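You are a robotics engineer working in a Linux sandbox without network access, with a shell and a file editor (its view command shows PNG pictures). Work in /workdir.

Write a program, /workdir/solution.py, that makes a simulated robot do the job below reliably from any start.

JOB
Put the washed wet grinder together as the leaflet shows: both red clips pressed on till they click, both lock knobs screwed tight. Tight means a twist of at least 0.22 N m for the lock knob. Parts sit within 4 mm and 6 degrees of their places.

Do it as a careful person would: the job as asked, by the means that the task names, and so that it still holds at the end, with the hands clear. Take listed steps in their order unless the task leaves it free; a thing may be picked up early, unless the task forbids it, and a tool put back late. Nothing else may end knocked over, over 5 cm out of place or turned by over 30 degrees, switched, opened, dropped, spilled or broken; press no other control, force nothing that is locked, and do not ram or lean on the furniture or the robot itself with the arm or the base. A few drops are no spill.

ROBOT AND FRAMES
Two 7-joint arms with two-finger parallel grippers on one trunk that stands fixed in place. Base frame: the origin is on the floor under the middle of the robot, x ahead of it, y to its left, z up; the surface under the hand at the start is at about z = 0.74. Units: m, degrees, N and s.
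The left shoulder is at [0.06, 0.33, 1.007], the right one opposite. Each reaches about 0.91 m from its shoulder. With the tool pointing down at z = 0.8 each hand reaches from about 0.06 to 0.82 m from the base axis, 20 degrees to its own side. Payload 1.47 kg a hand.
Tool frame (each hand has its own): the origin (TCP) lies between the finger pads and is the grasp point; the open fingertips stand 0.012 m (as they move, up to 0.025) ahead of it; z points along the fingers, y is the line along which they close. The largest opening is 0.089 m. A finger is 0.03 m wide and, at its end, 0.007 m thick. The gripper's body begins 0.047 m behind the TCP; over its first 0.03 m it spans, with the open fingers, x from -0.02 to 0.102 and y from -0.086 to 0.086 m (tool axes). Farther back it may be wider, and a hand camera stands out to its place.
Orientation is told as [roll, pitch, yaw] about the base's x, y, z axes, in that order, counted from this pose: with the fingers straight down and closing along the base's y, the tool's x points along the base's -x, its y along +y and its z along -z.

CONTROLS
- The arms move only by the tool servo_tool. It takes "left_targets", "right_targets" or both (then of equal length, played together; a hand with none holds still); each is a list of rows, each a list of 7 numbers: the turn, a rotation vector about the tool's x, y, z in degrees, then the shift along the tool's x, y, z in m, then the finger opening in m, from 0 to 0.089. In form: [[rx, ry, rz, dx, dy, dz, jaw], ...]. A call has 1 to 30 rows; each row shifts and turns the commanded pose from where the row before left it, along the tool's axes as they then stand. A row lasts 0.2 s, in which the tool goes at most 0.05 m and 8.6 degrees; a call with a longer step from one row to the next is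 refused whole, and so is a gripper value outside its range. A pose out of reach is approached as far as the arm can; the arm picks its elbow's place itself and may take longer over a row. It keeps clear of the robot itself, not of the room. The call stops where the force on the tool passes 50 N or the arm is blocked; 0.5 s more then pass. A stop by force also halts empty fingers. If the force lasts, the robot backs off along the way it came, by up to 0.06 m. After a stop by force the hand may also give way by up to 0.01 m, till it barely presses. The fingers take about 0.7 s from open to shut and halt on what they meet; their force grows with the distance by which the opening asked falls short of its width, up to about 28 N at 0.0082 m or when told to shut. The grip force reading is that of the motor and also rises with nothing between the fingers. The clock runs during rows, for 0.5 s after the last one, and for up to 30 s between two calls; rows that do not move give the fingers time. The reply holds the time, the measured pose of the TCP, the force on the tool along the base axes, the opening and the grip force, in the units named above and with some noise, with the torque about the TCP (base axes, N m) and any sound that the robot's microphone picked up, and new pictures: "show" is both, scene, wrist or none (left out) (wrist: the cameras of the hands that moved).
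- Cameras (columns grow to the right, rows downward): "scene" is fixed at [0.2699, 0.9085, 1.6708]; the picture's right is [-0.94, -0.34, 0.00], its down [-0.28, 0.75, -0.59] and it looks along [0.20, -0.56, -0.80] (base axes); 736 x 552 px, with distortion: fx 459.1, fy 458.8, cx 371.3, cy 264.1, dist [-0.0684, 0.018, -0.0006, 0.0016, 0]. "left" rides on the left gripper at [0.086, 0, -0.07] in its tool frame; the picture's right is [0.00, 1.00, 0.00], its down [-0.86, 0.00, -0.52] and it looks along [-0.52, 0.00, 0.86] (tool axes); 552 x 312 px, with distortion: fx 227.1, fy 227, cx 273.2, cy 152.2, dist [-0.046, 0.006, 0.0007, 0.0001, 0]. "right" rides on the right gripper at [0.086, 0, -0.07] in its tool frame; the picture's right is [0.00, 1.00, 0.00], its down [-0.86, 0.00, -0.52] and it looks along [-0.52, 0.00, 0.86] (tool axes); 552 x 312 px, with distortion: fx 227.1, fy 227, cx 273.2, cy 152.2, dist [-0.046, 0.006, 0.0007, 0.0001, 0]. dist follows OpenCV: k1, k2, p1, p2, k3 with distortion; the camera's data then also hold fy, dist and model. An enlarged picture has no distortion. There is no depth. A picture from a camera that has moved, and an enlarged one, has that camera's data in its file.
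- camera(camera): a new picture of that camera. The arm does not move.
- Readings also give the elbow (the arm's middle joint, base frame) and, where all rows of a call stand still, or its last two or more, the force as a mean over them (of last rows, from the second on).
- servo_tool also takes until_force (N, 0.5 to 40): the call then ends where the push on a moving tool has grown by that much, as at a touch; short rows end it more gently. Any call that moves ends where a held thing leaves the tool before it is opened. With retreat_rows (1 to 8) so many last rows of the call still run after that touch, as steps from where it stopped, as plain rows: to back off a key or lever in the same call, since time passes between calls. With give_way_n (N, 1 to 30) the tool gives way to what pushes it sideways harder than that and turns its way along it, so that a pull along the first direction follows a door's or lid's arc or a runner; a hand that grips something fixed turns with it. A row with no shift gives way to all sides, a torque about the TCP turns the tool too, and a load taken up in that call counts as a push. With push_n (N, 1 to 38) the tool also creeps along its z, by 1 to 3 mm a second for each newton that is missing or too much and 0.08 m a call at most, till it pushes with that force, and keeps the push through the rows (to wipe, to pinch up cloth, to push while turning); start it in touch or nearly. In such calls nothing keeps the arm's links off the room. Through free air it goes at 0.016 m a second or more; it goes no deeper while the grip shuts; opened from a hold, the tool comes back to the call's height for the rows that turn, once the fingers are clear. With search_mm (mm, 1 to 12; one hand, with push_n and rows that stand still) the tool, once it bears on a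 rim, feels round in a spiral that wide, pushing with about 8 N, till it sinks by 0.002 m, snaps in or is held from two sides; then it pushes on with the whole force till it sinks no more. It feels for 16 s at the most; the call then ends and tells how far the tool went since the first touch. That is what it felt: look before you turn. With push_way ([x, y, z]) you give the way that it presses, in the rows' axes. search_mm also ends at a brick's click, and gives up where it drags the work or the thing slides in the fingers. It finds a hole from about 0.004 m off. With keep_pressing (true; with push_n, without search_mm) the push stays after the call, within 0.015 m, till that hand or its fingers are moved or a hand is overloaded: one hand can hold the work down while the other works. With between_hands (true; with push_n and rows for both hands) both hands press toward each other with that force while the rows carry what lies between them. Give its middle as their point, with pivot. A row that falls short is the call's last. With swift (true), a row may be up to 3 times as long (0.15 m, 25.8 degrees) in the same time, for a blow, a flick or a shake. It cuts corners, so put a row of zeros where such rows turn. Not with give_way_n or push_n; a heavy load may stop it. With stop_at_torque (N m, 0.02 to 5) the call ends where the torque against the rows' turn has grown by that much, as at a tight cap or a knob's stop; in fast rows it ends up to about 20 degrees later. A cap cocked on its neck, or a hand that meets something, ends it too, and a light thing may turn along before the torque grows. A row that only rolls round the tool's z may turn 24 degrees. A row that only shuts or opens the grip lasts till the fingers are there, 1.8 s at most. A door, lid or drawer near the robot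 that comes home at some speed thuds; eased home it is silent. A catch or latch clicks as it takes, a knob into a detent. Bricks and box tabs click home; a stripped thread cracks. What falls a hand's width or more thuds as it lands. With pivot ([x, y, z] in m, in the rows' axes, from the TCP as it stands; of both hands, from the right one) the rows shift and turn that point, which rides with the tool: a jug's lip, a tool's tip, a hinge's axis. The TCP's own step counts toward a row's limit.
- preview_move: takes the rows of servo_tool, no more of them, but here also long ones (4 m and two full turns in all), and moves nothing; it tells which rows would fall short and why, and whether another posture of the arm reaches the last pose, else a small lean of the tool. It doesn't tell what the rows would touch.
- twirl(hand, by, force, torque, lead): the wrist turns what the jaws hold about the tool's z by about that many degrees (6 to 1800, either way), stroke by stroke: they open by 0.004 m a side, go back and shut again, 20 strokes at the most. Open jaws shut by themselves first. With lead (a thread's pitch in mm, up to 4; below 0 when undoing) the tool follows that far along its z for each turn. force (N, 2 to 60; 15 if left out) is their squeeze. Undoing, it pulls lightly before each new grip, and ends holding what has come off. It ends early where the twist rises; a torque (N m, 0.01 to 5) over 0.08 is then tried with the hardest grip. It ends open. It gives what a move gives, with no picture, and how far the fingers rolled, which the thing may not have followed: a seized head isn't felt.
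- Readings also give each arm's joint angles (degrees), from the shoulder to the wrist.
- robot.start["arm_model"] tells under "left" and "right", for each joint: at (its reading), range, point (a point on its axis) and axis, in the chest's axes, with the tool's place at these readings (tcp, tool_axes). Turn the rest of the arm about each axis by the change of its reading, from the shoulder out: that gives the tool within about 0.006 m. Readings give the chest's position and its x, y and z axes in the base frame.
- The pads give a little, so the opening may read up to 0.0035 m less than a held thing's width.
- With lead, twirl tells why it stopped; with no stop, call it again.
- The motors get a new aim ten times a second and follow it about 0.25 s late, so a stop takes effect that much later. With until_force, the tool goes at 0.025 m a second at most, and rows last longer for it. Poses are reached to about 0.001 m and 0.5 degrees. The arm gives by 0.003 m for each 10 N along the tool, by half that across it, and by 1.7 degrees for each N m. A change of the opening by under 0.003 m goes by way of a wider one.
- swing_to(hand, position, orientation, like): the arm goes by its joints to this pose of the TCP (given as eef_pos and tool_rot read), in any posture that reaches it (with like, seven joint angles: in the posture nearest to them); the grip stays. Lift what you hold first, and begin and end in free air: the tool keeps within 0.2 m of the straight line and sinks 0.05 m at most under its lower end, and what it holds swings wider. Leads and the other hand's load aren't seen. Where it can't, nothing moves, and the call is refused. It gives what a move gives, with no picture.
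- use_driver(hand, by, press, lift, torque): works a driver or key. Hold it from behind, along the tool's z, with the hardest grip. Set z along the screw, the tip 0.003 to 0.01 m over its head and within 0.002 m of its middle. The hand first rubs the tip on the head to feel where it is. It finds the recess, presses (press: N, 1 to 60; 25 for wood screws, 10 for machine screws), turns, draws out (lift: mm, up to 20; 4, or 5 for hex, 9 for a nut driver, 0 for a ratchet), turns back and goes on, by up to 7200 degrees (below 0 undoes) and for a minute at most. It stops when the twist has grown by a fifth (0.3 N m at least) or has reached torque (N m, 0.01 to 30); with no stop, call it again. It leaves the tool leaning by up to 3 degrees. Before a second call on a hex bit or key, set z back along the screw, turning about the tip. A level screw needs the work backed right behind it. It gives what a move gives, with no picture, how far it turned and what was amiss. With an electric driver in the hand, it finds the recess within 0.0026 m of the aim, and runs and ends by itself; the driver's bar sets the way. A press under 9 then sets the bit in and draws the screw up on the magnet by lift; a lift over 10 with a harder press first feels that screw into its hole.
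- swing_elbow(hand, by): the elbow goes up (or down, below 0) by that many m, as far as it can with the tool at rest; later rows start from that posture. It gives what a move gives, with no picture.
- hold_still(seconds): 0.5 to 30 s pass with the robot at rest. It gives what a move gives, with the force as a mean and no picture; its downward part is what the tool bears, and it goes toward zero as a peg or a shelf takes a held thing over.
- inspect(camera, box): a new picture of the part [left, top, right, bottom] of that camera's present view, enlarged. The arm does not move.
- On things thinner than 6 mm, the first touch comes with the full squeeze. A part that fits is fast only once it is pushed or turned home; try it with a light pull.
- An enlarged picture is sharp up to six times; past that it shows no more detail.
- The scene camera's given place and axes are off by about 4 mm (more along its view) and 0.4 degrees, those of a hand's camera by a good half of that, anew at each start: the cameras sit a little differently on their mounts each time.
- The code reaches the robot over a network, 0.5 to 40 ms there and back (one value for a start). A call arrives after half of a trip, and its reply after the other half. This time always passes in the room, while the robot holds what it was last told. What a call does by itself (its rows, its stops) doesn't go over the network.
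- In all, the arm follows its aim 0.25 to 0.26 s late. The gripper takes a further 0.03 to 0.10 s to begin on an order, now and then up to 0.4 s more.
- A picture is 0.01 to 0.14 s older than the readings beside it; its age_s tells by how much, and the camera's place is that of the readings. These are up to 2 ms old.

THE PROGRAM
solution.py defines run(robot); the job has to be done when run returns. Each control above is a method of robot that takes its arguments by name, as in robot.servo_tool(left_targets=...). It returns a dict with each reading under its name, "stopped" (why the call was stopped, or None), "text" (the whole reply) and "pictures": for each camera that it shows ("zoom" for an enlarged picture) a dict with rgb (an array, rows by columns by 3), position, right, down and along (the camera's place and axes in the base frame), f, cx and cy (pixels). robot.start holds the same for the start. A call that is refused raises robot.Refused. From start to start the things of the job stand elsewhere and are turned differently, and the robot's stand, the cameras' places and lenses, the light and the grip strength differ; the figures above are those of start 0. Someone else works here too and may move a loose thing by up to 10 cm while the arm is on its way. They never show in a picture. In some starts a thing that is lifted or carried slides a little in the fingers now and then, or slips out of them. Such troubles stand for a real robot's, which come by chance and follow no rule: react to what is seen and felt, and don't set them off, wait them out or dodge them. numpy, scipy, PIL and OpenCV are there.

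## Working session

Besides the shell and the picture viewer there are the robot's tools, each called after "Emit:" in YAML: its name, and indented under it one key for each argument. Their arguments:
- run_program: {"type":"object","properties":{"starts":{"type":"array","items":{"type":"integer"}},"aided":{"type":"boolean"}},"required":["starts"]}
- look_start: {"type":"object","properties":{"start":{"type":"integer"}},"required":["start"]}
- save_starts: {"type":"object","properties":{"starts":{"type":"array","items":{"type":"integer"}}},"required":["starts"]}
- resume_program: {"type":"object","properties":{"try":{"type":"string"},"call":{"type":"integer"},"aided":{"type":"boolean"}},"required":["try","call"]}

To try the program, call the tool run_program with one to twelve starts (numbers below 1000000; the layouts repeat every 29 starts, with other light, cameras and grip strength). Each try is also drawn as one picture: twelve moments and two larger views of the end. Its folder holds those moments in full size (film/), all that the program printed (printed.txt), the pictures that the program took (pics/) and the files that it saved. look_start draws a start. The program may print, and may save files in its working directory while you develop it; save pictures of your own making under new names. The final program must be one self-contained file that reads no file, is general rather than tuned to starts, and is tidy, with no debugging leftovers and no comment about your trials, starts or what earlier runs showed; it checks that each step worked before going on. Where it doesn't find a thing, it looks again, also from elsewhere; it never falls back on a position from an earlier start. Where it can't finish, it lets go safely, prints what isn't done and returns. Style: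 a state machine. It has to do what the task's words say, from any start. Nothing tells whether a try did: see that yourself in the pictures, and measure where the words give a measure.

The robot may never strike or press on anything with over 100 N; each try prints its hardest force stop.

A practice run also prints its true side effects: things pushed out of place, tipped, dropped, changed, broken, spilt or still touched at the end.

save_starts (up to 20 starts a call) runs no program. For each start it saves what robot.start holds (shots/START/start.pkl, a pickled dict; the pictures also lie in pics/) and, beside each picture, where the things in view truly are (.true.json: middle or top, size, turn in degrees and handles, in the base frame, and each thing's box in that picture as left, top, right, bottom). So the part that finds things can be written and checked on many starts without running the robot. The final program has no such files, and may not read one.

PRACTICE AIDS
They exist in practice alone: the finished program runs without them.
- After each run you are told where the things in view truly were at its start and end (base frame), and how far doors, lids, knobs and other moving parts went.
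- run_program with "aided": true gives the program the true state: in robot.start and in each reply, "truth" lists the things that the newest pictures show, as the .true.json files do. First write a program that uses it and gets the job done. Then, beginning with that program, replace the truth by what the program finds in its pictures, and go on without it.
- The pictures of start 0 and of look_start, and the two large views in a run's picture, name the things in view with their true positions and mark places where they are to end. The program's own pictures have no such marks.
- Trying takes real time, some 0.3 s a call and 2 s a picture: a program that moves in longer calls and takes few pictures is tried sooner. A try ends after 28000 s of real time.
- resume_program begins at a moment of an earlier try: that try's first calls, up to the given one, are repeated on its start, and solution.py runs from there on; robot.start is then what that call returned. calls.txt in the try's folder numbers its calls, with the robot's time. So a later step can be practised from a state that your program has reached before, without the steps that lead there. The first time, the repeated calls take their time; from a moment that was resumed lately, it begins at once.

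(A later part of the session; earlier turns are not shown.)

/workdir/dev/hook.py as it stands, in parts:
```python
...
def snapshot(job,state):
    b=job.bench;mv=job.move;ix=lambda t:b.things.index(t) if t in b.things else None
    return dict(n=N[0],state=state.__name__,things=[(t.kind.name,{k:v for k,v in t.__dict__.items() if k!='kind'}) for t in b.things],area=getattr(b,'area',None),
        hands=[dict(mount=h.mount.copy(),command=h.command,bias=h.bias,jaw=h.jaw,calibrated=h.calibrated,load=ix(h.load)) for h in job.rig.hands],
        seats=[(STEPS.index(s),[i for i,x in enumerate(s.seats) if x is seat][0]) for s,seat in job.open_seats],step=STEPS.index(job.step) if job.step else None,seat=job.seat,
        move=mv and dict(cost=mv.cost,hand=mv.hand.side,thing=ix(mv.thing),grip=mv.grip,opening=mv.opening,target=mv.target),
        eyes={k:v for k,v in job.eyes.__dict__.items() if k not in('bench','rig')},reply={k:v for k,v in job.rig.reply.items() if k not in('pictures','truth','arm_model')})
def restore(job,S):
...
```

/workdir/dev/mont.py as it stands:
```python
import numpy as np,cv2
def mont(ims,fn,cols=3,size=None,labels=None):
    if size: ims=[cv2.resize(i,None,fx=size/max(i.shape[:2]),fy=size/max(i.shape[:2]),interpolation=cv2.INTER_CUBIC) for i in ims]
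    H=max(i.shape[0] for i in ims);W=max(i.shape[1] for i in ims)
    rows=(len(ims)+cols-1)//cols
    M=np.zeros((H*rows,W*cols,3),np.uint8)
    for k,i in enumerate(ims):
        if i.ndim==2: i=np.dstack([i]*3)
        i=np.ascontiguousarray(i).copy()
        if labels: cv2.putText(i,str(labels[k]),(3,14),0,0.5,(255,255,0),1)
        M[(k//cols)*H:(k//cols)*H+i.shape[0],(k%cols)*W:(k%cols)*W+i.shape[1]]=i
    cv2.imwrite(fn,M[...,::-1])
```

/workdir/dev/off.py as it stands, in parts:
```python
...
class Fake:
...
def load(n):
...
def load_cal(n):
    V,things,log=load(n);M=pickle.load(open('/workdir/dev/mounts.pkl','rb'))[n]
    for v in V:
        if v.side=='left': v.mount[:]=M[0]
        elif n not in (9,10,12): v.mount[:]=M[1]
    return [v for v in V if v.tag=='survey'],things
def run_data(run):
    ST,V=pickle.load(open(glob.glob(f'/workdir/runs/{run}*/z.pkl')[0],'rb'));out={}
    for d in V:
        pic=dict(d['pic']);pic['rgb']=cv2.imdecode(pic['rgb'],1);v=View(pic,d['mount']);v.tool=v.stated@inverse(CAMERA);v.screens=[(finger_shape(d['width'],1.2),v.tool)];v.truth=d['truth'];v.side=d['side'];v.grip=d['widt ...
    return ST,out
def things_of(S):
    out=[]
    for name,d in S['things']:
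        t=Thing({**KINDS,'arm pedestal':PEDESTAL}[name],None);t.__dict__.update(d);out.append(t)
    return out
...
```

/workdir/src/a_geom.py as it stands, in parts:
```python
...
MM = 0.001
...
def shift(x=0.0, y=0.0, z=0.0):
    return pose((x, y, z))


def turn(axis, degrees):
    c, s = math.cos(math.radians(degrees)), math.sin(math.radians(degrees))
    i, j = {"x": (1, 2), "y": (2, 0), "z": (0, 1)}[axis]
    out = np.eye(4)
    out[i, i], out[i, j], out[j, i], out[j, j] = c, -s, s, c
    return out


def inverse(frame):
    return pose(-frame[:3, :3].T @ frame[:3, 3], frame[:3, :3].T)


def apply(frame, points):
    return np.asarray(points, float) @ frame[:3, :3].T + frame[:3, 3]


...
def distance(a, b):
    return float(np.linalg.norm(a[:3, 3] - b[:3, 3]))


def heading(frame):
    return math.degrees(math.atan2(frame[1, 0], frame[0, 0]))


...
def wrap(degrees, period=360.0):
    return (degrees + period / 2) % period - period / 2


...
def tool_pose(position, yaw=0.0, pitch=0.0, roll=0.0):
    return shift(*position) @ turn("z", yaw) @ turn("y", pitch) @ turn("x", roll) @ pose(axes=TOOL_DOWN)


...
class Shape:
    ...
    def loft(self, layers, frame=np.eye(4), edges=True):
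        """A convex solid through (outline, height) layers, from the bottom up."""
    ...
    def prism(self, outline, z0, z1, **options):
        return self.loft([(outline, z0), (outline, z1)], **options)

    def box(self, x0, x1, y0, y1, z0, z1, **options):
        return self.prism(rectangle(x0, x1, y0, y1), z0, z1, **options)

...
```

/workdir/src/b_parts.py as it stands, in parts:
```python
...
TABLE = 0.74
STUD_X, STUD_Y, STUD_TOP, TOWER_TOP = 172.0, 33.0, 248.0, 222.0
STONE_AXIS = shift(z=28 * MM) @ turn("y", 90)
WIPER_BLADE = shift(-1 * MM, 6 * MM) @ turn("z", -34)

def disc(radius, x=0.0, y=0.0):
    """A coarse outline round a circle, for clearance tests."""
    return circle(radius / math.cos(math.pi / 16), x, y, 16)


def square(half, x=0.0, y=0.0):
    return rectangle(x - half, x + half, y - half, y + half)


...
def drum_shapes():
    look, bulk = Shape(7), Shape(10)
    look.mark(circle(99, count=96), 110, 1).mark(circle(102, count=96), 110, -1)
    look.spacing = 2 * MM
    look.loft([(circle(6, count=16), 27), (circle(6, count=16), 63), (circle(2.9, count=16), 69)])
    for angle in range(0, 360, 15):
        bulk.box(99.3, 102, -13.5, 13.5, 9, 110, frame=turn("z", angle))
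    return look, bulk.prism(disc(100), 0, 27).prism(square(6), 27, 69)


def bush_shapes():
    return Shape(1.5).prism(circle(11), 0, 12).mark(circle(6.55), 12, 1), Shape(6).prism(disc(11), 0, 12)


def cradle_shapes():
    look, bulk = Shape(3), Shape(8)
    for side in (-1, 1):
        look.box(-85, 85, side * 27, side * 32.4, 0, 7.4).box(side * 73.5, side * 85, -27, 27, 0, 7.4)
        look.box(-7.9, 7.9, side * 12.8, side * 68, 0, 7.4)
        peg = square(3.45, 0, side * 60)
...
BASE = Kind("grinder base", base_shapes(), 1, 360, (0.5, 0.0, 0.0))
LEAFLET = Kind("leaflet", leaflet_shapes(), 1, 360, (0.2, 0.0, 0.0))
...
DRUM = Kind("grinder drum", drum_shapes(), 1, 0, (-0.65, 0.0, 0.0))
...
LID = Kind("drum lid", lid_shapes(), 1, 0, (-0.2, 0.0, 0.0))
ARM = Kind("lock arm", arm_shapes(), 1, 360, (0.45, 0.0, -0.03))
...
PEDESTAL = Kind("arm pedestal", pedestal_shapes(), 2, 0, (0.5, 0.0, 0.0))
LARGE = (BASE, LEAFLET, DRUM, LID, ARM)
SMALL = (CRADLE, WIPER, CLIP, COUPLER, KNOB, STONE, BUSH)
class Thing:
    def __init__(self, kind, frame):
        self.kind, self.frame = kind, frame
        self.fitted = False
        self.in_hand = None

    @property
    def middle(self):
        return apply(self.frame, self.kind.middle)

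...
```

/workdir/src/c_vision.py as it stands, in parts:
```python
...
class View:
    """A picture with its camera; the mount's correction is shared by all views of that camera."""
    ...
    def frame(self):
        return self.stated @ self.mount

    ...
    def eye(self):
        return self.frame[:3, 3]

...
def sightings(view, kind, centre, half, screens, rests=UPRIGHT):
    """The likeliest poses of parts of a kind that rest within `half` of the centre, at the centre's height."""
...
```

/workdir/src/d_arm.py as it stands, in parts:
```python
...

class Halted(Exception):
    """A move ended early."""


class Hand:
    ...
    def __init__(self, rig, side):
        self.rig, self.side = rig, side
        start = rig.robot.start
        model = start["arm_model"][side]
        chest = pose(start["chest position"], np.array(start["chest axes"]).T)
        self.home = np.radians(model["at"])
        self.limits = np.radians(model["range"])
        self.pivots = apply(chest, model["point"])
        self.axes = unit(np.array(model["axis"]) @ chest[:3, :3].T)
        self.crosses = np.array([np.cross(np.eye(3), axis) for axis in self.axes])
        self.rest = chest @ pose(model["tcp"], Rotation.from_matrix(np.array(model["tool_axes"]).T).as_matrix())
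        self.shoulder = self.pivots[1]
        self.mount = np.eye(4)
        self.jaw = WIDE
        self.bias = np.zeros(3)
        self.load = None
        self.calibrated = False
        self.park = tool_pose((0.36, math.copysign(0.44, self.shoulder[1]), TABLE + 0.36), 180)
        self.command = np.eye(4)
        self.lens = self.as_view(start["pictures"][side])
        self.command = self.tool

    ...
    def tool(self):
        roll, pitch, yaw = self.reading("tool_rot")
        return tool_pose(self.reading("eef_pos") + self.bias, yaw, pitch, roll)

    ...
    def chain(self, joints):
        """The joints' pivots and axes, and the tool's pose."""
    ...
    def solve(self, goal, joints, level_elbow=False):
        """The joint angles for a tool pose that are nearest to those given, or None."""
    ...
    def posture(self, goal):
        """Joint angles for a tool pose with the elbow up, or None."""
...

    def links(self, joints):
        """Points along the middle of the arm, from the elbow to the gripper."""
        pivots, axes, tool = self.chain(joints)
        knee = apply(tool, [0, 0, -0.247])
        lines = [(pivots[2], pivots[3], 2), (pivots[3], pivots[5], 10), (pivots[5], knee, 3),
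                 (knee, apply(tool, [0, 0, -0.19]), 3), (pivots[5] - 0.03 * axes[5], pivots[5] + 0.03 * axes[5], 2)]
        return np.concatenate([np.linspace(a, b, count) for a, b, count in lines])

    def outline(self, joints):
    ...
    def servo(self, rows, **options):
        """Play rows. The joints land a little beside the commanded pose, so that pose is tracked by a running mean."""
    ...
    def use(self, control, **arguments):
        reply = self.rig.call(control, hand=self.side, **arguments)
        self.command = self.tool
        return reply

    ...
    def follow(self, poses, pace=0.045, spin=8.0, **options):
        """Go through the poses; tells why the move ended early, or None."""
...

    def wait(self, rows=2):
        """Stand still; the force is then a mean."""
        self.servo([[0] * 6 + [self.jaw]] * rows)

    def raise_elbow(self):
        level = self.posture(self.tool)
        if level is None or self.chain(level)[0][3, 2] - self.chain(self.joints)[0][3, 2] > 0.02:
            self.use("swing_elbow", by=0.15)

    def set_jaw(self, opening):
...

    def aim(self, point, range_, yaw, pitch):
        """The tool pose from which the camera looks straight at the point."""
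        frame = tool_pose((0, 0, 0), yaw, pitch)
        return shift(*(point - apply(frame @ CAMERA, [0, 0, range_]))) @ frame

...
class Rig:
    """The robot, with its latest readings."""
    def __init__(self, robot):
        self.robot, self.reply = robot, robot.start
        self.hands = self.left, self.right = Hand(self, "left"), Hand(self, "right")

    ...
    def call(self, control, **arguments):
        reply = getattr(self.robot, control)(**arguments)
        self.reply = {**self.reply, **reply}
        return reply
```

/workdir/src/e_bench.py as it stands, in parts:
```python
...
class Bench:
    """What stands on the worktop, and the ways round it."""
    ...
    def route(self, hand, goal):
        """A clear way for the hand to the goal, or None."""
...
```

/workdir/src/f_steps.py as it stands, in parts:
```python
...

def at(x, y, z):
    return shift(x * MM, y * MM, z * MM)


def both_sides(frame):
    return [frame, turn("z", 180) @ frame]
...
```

```bash
cd /workdir; export OMP_NUM_THREADS=1 OPENBLAS_NUM_THREADS=1; cat > /tmp/t4.py <<'E'
exec(open('/workdir/dev/off.py').read())
rig=Rig(Fake(7));h=rig.right
ST,V=run_data('016_start7')
for S in ST['list'][2:]: print(S['state'],S['reply']['right_joint angles'])
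q=np.radians(ST['list'][-1]['reply']['right_joint angles'])
rig.reply={**rig.reply,**ST['list'][-1]['reply']};bench=Bench(rig);bench.things=things_of(ST['list'][-1])
P=bench.route(h,h.park)
for F in P:
    q=h.solve(F,q)
    if np.linalg.norm(F[:3,3]-[0.39,-0.395,1.086])<0.03: print(np.degrees(q).round(),h.links(q).round(3)[[0,1,6,11,14,-1,-2],1])
for n in range(15):
    r=Rig(Fake(n));V,things,_=load(n);b=[t for t in things if t.kind is BASE][0].frame[:2,3]
    print(n,b.round(2),r.right.tool[:3,3].round(2),np.degrees(r.right.joints).round(),r.right.links(r.right.joints)[:,1].min().round(3),r.left.tool[:3,3].round(2),np.degrees(r.left.joints).round(),min(t.middle[1] for t in things).round(2))
E
python3 /tmp/t4.py; grep -n "57 " runs/016_start7/calls.txt | head -3
```

```text
choose [69.5, 9.5, -15.3, 92.5, -14.8, 67.3, 58.9]
approach [69.5, 9.5, -15.3, 92.5, -14.8, 67.3, 58.9]
take [76.4, 48.4, -4.1, 87.8, -34.6, 14.2, -128.1]
carry [71.3, 48.1, 0.7, 88.7, -36.3, 11.8, -135.1]
align [92.3, 24.0, -17.6, 121.5, -31.0, 53.5, -45.7]
insert [92.3, 24.0, -17.6, 121.5, -31.0, 53.5, -45.7]
release [91.1, 26.0, -17.4, 122.3, -30.5, 50.1, -43.4]
verify [91.2, 17.6, -16.6, 121.8, -30.3, 58.3, -46.6]
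choose [91.2, 17.6, -16.6, 121.8, -30.3, 58.3, -46.6]
approach [91.2, 17.6, -16.6, 121.8, -30.3, 58.3, -46.6]
[ 50. -33. -40. 119. -21.  93.  -7.] [-0.452 -0.448 -0.42  -0.384 -0.364 -0.355 -0.413]
[ 47. -35. -40. 119. -22.  93.  -4.] [-0.454 -0.452 -0.429 -0.399 -0.381 -0.37  -0.428]
[ 45. -37. -39. 120. -22.  94.  -1.] [-0.455 -0.455 -0.437 -0.413 -0.398 -0.384 -0.443]
[ 43. -39. -38. 121. -23.  94.   1.] [-0.455 -0.457 -0.444 -0.426 -0.413 -0.397 -0.456]
0 [0.45 0.23] [ 0.47 -0.44  1.04] [-79. -21.  55. 116.  17.  77. 151.] -0.436 [0.46 0.   1.04] [  25.    8.   16.   95.   -2.   77. -139.] -0.36
1 [0.45 0.23] [ 0.38 -0.26  1.07] [  73.  -45.  -41.  126.  -28.   91. -139.] -0.529 [0.39 0.07 1.14] [  33.  -10.    5.  100.    1.   91. -142.] -0.37
2 [0.5  0.18] [ 0.38 -0.27  1.13] [  76.  -43.  -39.  115.  -26.  100. -140.] -0.524 [0.51 0.08 1.1 ] [   6.    7.   25.   88.   -3.   86. -149.] -0.36
3 [0.55 0.23] [ 0.35 -0.18  1.14] [  64.  -31.  -24.  114.  -12.   95. -138.] -0.465 [0.37 0.13 1.13] [  53.  -20.  -15.  109.   -5.   91. -142.] -0.28
4 [0.5  0.18] [ 0.43 -0.18  1.05] [  83.  -28.  -49.  119.  -21.   81. -139.] -0.466 [0.48 0.13 1.04] [  21.   -2.    5.  108.    0.   75. -154.] -0.31
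5 [0.5  0.18] [ 0.39 -0.25  1.09] [  75.  -42.  -41.  121.  -26.   93. -139.] -0.519 [0.45 0.11 1.04] [  27.   -6.    2.  112.    0.   75. -151.] -0.42
6 [0.55 0.23] [ 0.43 -0.24  1.04] [  92.  -45.  -57.  122.  -36.   87. -134.] -0.537 [0.38 0.09 1.06] [  38.  -16.   -2.  118.   -0.   78. -143.] -0.32
7 [0.45 0.28] [ 0.37 -0.14  1.14] [  58.  -23.  -19.  109.   -7.   93. -141.] -0.426 [0.42 0.2  1.05] [  85.  -34.  -50.  121.  -25.   83. -136.] -0.27
8 [0.6  0.28] [ 0.42 -0.28  1.08] [  64.  -32.  -42.  120.  -21.   85. -152.] -0.469 [0.38 0.1  1.1 ] [  39.  -17.   -3.  113.   -1.   84. -144.] -0.33
9 [0.45 0.23] [ 0.42 -0.2   1.05] [  81.  -31.  -48.  122.  -23.   81. -138.] -0.479 [0.38 0.09 1.14] [  49.  -14.  -10.  103.   -2.   91. -141.] -0.3
10 [0.45 0.23] [ 0.5  -0.39  1.07] [-92. -28.  68. 106.  26.  85. 151.] -0.391 [0.38 0.09 1.08] [  38.  -16.   -2.  114.   -0.   81. -143.] -0.38
11 [0.5  0.23] [ 0.44 -0.37  1.07] [-61. -27.  43. 118.  18.  83. 156.] -0.374 [0.39 0.03 1.08] [  43.   -6.   -0.  105.    0.   81. -138.] -0.38
12 [0.5  0.18] [ 0.4  -0.24  1.1 ] [  77.  -38.  -42.  117.  -24.   93. -139.] -0.506 [0.45 0.12 1.04] [  27.   -7.    2.  112.    0.   75. -151.] -0.35
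13 [0.6  0.28] [ 0.42 -0.19  1.04] [  82.  -30.  -49.  122.  -23.   80. -138.] -0.476 [0.37 0.12 1.14] [  42.  -18.   -6.  106.   -2.   92. -144.] -0.35
14 [0.6  0.18] [ 0.33 -0.22  1.14] [  64.  -40.  -24.  118.  -15.   98. -138.] -0.498 [0.38 0.07 1.1 ] [  40.  -12.   -1.  108.   -0.   84. -141.] -0.43
57:57 108.9 s servo_tool
```

```bash
cd /workdir; export OMP_NUM_THREADS=1 OPENBLAS_NUM_THREADS=1; cat > /tmp/t5.py <<'E'
exec(open('/workdir/dev/off.py').read())
for n in map(int,sys.argv[1].split(',')):
    V,things=load_cal(n);v=View(Fake(n).start['pictures']['scene'],np.eye(4));out=[]
    def rep(F,t): return ' '.join(f'{s.score:.2f}/{distance(s.frame,t.frame)*1000:.0f}mm/{abs(wrap(heading(s.frame)-heading(t.frame))) if t.kind.period else 0:.0f}' for s in F[:2])
    t=[t for t in things if t.kind is LEAFLET][0];t0=time.time()
    F=sightings(v,LEAFLET,np.array([0.7,0.15,TABLE]),0.4,[]);print(n,'scene leaflet',t.frame[:2,3].round(2),round(heading(t.frame)),rep(F,t),round(time.time()-t0,1))
    for kind in LARGE:
        t=[t for t in things if t.kind is kind][0];o=[]
        scr=[(x.kind.bulk,x.frame) for x in things if x.kind in LARGE[:LARGE.index(kind)]]
        for v in V:
            ax=v.frame[:3,2];c=v.eye+ax*(TABLE-v.eye[2])/ax[2]
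            F=sightings(v,kind,c,0.42,scr)
            if F and F[0].score>0.2: o.append(rep(F[:1],t))
        print('   ',kind.name,' | '.join(o))
E
(python3 /tmp/t5.py 0,1,2,3,4,5,6,7 > /tmp/o1 2>&1 &) ; python3 /tmp/t5.py 8,9,10,11,12,13,14 > /tmp/o2 2>&1; sleep 15; cat /tmp/o1 /tmp/o2 | cut -c1-150
```

```text
0 scene leaflet [0.72 0.37] -90 0.71/11mm/0 0.6
    grinder base 0.77/1mm/0 | 0.28/2mm/178 | 0.40/1mm/86
    leaflet 0.28/724mm/0 | 0.27/511mm/0 | 0.23/418mm/40
    grinder drum 0.54/1mm/0 | 0.73/2mm/0
    drum lid 0.31/626mm/0 | 0.33/629mm/0 | 0.85/0mm/0 | 0.85/1mm/0 | 0.83/2mm/0 | 0.77/2mm/0
    lock arm 0.79/3mm/0 | 0.86/1mm/0 | 0.66/3mm/0 | 0.77/3mm/0
1 scene leaflet [0.64 0.15] -74 0.52/12mm/0 0.33/292mm/16 0.5
    grinder base 0.76/1mm/0 | 0.32/1mm/86
    leaflet 0.21/475mm/12 | 0.23/548mm/40 | 0.34/368mm/16 | 0.67/4mm/1
    grinder drum 0.68/1mm/0 | 0.64/1mm/0
    drum lid 0.24/895mm/0 | 0.22/614mm/0 | 0.82/1mm/0 | 0.83/1mm/0 | 0.81/2mm/0 | 0.82/2mm/0
    lock arm 0.84/3mm/0 | 0.81/3mm/0 | 0.75/2mm/0
2 scene leaflet [0.77 0.18] -87 0.73/17mm/1 0.4
    grinder base 0.28/4mm/0 | 0.61/2mm/0
    leaflet 0.22/472mm/32 | 0.55/601mm/3
    grinder drum 0.77/2mm/0 | 0.76/1mm/0
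    drum lid 0.30/858mm/0 | 0.83/3mm/0 | 0.87/1mm/0 | 0.84/1mm/0 | 0.77/2mm/0
    lock arm 0.67/2mm/1 | 0.87/4mm/1 | 0.24/475mm/25 | 0.75/2mm/0
3 scene leaflet [0.82 0.27] -91 0.43/5mm/0 0.15/398mm/32 0.4
    grinder base 0.48/3mm/96 | 0.76/2mm/0
    leaflet 0.35/747mm/1 | 0.35/645mm/1 | 0.41/11mm/4
    grinder drum 0.69/2mm/0 | 0.70/2mm/0
    drum lid 0.35/711mm/0 | 0.31/716mm/0 | 0.34/632mm/0 | 0.65/0mm/0 | 0.81/2mm/0 | 0.81/2mm/0
    lock arm 0.87/3mm/0 | 0.78/3mm/0
4 scene leaflet [0.76 0.18] -89 0.74/9mm/0 0.4
    grinder base 0.38/3mm/0 | 0.73/2mm/0 | 0.64/2mm/0
    leaflet 0.22/156mm/13 | 0.52/594mm/1 | 0.27/137mm/1
    grinder drum 0.75/1mm/0 | 0.75/2mm/0
    drum lid 0.32/788mm/0 | 0.32/723mm/0 | 0.84/0mm/0 | 0.85/2mm/0 | 0.84/2mm/0 | 0.75/2mm/0
    lock arm 0.84/3mm/1 | 0.73/3mm/0
5 scene leaflet [0.75 0.27] -89 0.62/49mm/0 0.4
    grinder base 0.35/2mm/0 | 0.71/1mm/0 | 0.24/342mm/36 | 0.62/1mm/0
    leaflet 0.46/614mm/1 | 0.71/2mm/0
    grinder drum 0.49/1mm/0 | 0.69/2mm/0
    drum lid 0.28/946mm/0 | 0.33/830mm/0 | 0.82/1mm/0 | 0.84/2mm/0 | 0.82/3mm/0 | 0.75/3mm/0
    lock arm 0.72/5mm/1 | 0.86/3mm/1 | 0.21/527mm/140
6 scene leaflet [0.74 0.19] -90 0.72/16mm/1 0.29/406mm/40 0.6
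    grinder base 0.46/2mm/93 | 0.79/1mm/0
    leaflet 0.22/593mm/1 | 0.43/557mm/0 | 0.24/603mm/0 | 0.68/1mm/0
    grinder drum 0.73/2mm/0 | 0.75/1mm/0 | 0.22/344mm/0
    drum lid 0.28/987mm/0 | 0.86/0mm/0 | 0.84/1mm/0
    lock arm 0.87/2mm/1 | 0.73/1mm/0
7 scene leaflet [0.72 0.23] -91 0.27/67mm/3 0.16/333mm/21 0.4
    grinder base 0.76/0mm/0 | 0.69/1mm/0 | 0.40/1mm/98
    leaflet 0.23/241mm/5 | 0.20/486mm/39 | 0.34/555mm/15 | 0.23/172mm/1
    grinder drum 0.67/0mm/0 | 0.69/1mm/0 | 0.22/260mm/0
    drum lid 0.36/882mm/0 | 0.34/878mm/0 | 0.84/3mm/0 | 0.85/2mm/0 | 0.79/1mm/0 | 0.79/1mm/0
    lock arm 0.83/2mm/0 | 0.82/3mm/0 | 0.71/2mm/0 | 0.75/2mm/0
8 scene leaflet [0.87 0.31] -90 0.71/9mm/0 0.6
    grinder base 0.69/1mm/0 | 0.77/1mm/0
    leaflet 0.22/723mm/28 | 0.26/684mm/36 | 0.40/536mm/13 | 0.25/183mm/0
    grinder drum 0.73/1mm/0 | 0.60/1mm/0 | 0.60/0mm/0
    drum lid 0.35/867mm/0 | 0.29/827mm/0 | 0.85/1mm/0 | 0.79/1mm/0
    lock arm 0.84/2mm/0 | 0.76/1mm/0
9 scene leaflet [0.72 0.26] -90 0.54/9mm/0 0.14/361mm/26 0.5
    grinder base 0.78/2mm/0 | 0.41/2mm/86
    leaflet 0.26/425mm/0
    grinder drum 0.72/1mm/0 | 0.67/0mm/0
    drum lid 0.30/828mm/0 | 0.37/824mm/0 | 0.86/2mm/0 | 0.86/0mm/0 | 0.84/1mm/0 | 0.73/1mm/0
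    lock arm 0.74/1mm/0 | 0.83/4mm/0 | 0.24/217mm/61 | 0.75/0mm/0
10 scene leaflet [0.72 0.23] -87 0.64/6mm/0 0.3
    grinder base 0.79/1mm/0 | 0.52/1mm/0
    leaflet 0.22/558mm/1 | 0.28/625mm/1 | 0.22/195mm/33 | 0.21/148mm/0
    grinder drum 0.73/1mm/0 | 0.69/0mm/0 | 0.22/253mm/0
    drum lid 0.28/876mm/0 | 0.33/601mm/0 | 0.84/1mm/0 | 0.86/1mm/0 | 0.83/1mm/0 | 0.78/0mm/0
    lock arm 0.86/4mm/0 | 0.83/3mm/0 | 0.74/1mm/0
11 scene leaflet [0.67 0.16] -86 0.49/27mm/1 0.31/395mm/33 0.4
    grinder base 0.67/1mm/0 | 0.26/2mm/90 | 0.54/0mm/0
    leaflet 0.21/454mm/32 | 0.49/504mm/4 | 0.26/191mm/32 | 0.68/2mm/0
    grinder drum 0.51/1mm/0 | 0.74/1mm/0
    drum lid 0.29/669mm/0 | 0.26/642mm/0 | 0.26/650mm/0 | 0.25/524mm/0 | 0.85/1mm/0 | 0.82/0mm/0
    lock arm 0.20/697mm/159 | 0.86/2mm/0 | 0.24/520mm/21 | 0.80/1mm/0
12 scene leaflet [0.76 0.16] -91 0.69/8mm/0 0.4
    grinder base 0.26/10mm/10 | 0.66/1mm/0
    leaflet 0.32/643mm/1 | 0.47/601mm/1 | 0.71/1mm/0
    grinder drum 0.77/1mm/0 | 0.67/1mm/0
    drum lid 0.21/542mm/0 | 0.30/809mm/0 | 0.86/1mm/0 | 0.81/2mm/0
    lock arm 0.84/4mm/1 | 0.22/403mm/74
13 scene leaflet [0.86 0.25] -88 0.72/12mm/0 0.4
    grinder base 0.57/6mm/1 | 0.68/1mm/0 | 0.77/1mm/0
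    leaflet 0.36/873mm/42 | 0.37/655mm/2 | 0.21/723mm/2 | 0.20/503mm/9
    grinder drum 0.64/1mm/0 | 0.70/2mm/0 | 0.59/1mm/0 | 0.63/2mm/0
    drum lid 0.31/944mm/0 | 0.31/924mm/0 | 0.30/645mm/0 | 0.85/2mm/0 | 0.85/2mm/0
    lock arm 0.86/1mm/1 | 0.20/326mm/88 | 0.75/4mm/0
14 scene leaflet [0.8 0.1] -102 0.70/21mm/0 -0.05/635mm/29 0.4
    grinder base 0.77/2mm/0 | 0.74/2mm/0
    leaflet 0.25/620mm/12 | 0.23/723mm/12 | 0.24/289mm/0
    grinder drum 0.73/2mm/0 | 0.67/1mm/0
    drum lid 0.28/943mm/0 | 0.32/438mm/0 | 0.28/431mm/0 | 0.85/1mm/0 | 0.80/2mm/0
    lock arm 0.34/21mm/7 | 0.86/2mm/0 | 0.74/1mm/0
```

```bash
cd /workdir; cp -r src src_old1; python3 - <<'E'
p='/workdir/src/b_parts.py';s=open(p).read()
s=s.replace('''    for angle in range(0, 360, 15):
        bulk.box(99.3, 102, -13.5, 13.5, 9, 110, frame=turn("z", angle))
    return look, bulk.prism(disc(100), 0, 27).prism(square(6), 27, 69)
''','''    for angle in range(0, 360, 15):
        bulk.box(99.3, 102, -13.5, 13.5, DRUM_FOOT[1], 110, frame=turn("z", angle))
    bulk.loft([(disc(DRUM_FOOT[0]), 0), (disc(100), DRUM_FOOT[1]), (disc(100), 27)])
    return look, bulk.prism(square(6), 27, 69)


def tipped(frame, angle):
    """The pose of the drum when it is rolled toward its +x, first over the edge of its foot, then of its wall."""
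    radius, height = DRUM_FOOT
    knee = math.degrees(math.atan2(height, 102 - radius))
    for edge, share in ((at(radius, 0, 0), min(angle, knee)), (at(102, 0, height), max(0, angle - knee))):
        frame = frame @ edge @ turn("y", share) @ inverse(edge)
    return frame
''')
s=s.replace('''STONE_AXIS = shift''','''DRUM_FOOT = 53.0, 15.0
STONE_AXIS = shift''')
s=s.replace('''def disc(radius''','''def at(x, y, z):
    return shift(x * MM, y * MM, z * MM)


def disc(radius''')
s=s.replace('''    def __init__(self, kind, frame):
        self.kind, self.frame = kind, frame
        self.fitted = False
        self.in_hand = None
''','''    """A thing in the room: `score` tells how surely it was seen, `support` what it is fitted on."""

    def __init__(self, kind, frame, score=1.0):
        self.kind, self.frame, self.score = kind, frame, score
        self.support = self.in_hand = None
''')
s=s.replace("LARGE = (BASE, LEAFLET, DRUM, LID, ARM)","LARGE = (LEAFLET, BASE, DRUM, LID, ARM)")
open(p,'w').write(s)

p='/workdir/src/d_arm.py';s=open(p).read()
s=s.replace('''class Halted(Exception):
    """A move ended early."""
''','''class Setback(Exception):
    """Something didn't go as it should."""
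''').replace("Halted","Setback")
s=s.replace('''tool_pose((0.36, math.copysign(0.44, self.shoulder[1]), TABLE + 0.36), 180)''','''tool_pose((0.33, 0.55 if side == "left" else -0.33, TABLE + 0.36), 180)''')
s=s.replace('''        lines = [(pivots[2], pivots[3], 2), (pivots[3], pivots[5], 10), (pivots[5], knee, 3),
                 (knee, apply(tool, [0, 0, -0.19]), 3), (pivots[5] - 0.03 * axes[5], pivots[5] + 0.03 * axes[5], 2)]
''','''        lines = [(pivots[2], pivots[3], 2), (pivots[3], pivots[5], 10), (pivots[5], knee, 3),
                 (knee, apply(tool, [0, 0, -0.19]), 3)]
        lines += [(pivots[i] - 0.03 * axes[i], pivots[i] + 0.03 * axes[i], 2) for i in (3, 5)]
''')
s=s.replace('''    def links(self, joints):''','''    def levelled(self, joints):
        """The same tool pose with the elbow up; None if the elbow is about there already."""
        pivots, _, tool = self.chain(joints)
        level = self.solve(tool, joints, level_elbow=True)
        if level is None:
            level = self.posture(tool)
        return level if level is not None and np.linalg.norm(self.chain(level)[0][3] - pivots[3]) > 0.05 else None

    def links(self, joints):''')
s=s.replace('''    def wait(self, rows=2):''','''    def feel(self, poses, pace, force):
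        """Go through the poses till something is touched; tells whether it was."""
        stopped = self.follow(poses, pace, until_force=force)
        if stopped and "force" not in stopped:
            raise Setback(stopped)
        return bool(stopped)

    def press_down(self, force, rows, **options):
        way = [float(value) for value in -self.tool[2, :3]]
        self.servo([[0] * 6 + [self.jaw]] * rows, push_n=force, push_way=way, **options)
        self.command = self.tool

    def wait(self, rows=1):''')
s=s.replace('''        """Stand still; the force is then a mean."""
        self.servo([[0] * 6 + [self.jaw]] * rows)
''','''        self.servo([[0] * 6 + [self.jaw]] * rows)
''')
s=s.replace('''        level = self.posture(self.tool)
        if level is None or self.chain(level)[0][3, 2] - self.chain(self.joints)[0][3, 2] > 0.02:
            self.use("swing_elbow", by=0.15)
''','''        if self.levelled(self.joints) is not None:
            self.use("swing_elbow", by=0.15)
''')
s=s.replace('''    def aim(self, point, range_, yaw, pitch):
        """The tool pose from which the camera looks straight at the point."""
        frame = tool_pose((0, 0, 0), yaw, pitch)
        return''','''    def aim(self, point, range_, spin, outward):
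        """The tool pose from which the camera looks straight at the point; the tool leans `outward` of the shoulder."""
        x, y, _ = point - self.shoulder
        frame = turn("z", math.degrees(math.atan2(y, x))) @ turn("y", -outward) @ tool_pose((0, 0, 0), spin)
        return''')
s=s.replace('''        self.robot, self.reply = robot, robot.start
''','''        self.robot, self.reply, self.sounds = robot, robot.start, []
''')
s=s.replace('''        reply = getattr(self.robot, control)(**arguments)
        self.reply = {**self.reply, **reply}
''','''        try:
            reply = getattr(self.robot, control)(**arguments)
        except self.robot.Refused as refusal:
            raise Setback(f"{control} was refused: {refusal}") from refusal
        self.reply = {**self.reply, **reply}
        self.sounds += [line for line in reply["text"].splitlines() if line.startswith("heard")]
''')
open(p,'w').write(s)
E
grep -h "heard" runs/016_start2/log.txt | cut -c1-250 | head; grep -h -o "stopped in row.*" runs/0*/log.txt | sed 's/row [0-9]*//' | cut -c1-170 | sort | uniq -c | sort -rn | head; grep -h -o "[a-z]* hand out of reach.*" runs/018*/log.txt | head -1
```

```text
  237 t349 servo l n14 {'until_force': 6} p[501.3 100.9 200.5] F[0.2 0.4 2.1] T[8.0 -1.0 1.0] w26.7 heard: snap | stopped in row 12 (left hand): the force on the tool changed by as much as was asked; the commanded pose now lies on the row's line, as 
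     20 stopped in  (left hand): the force on the tool changed by as much as was asked; the commanded pose now lies on the row's line, as far along as the tool got
     11 stopped in  (right hand): the force on the tool changed by as much as was asked; the commanded pose now lies on the row's line, as far along as the tool got
      2 stopped in  (right hand): the arm was blocked; the commanded pose is now the measured one
      2 stopped in  (left hand): the held thing left the tool; the commanded pose is now the measured one
left hand out of reach, approached as far as the arm can: row 17 (row 17: the arm would meet the other arm; short by 0.005 m and 2.0 degrees)
```

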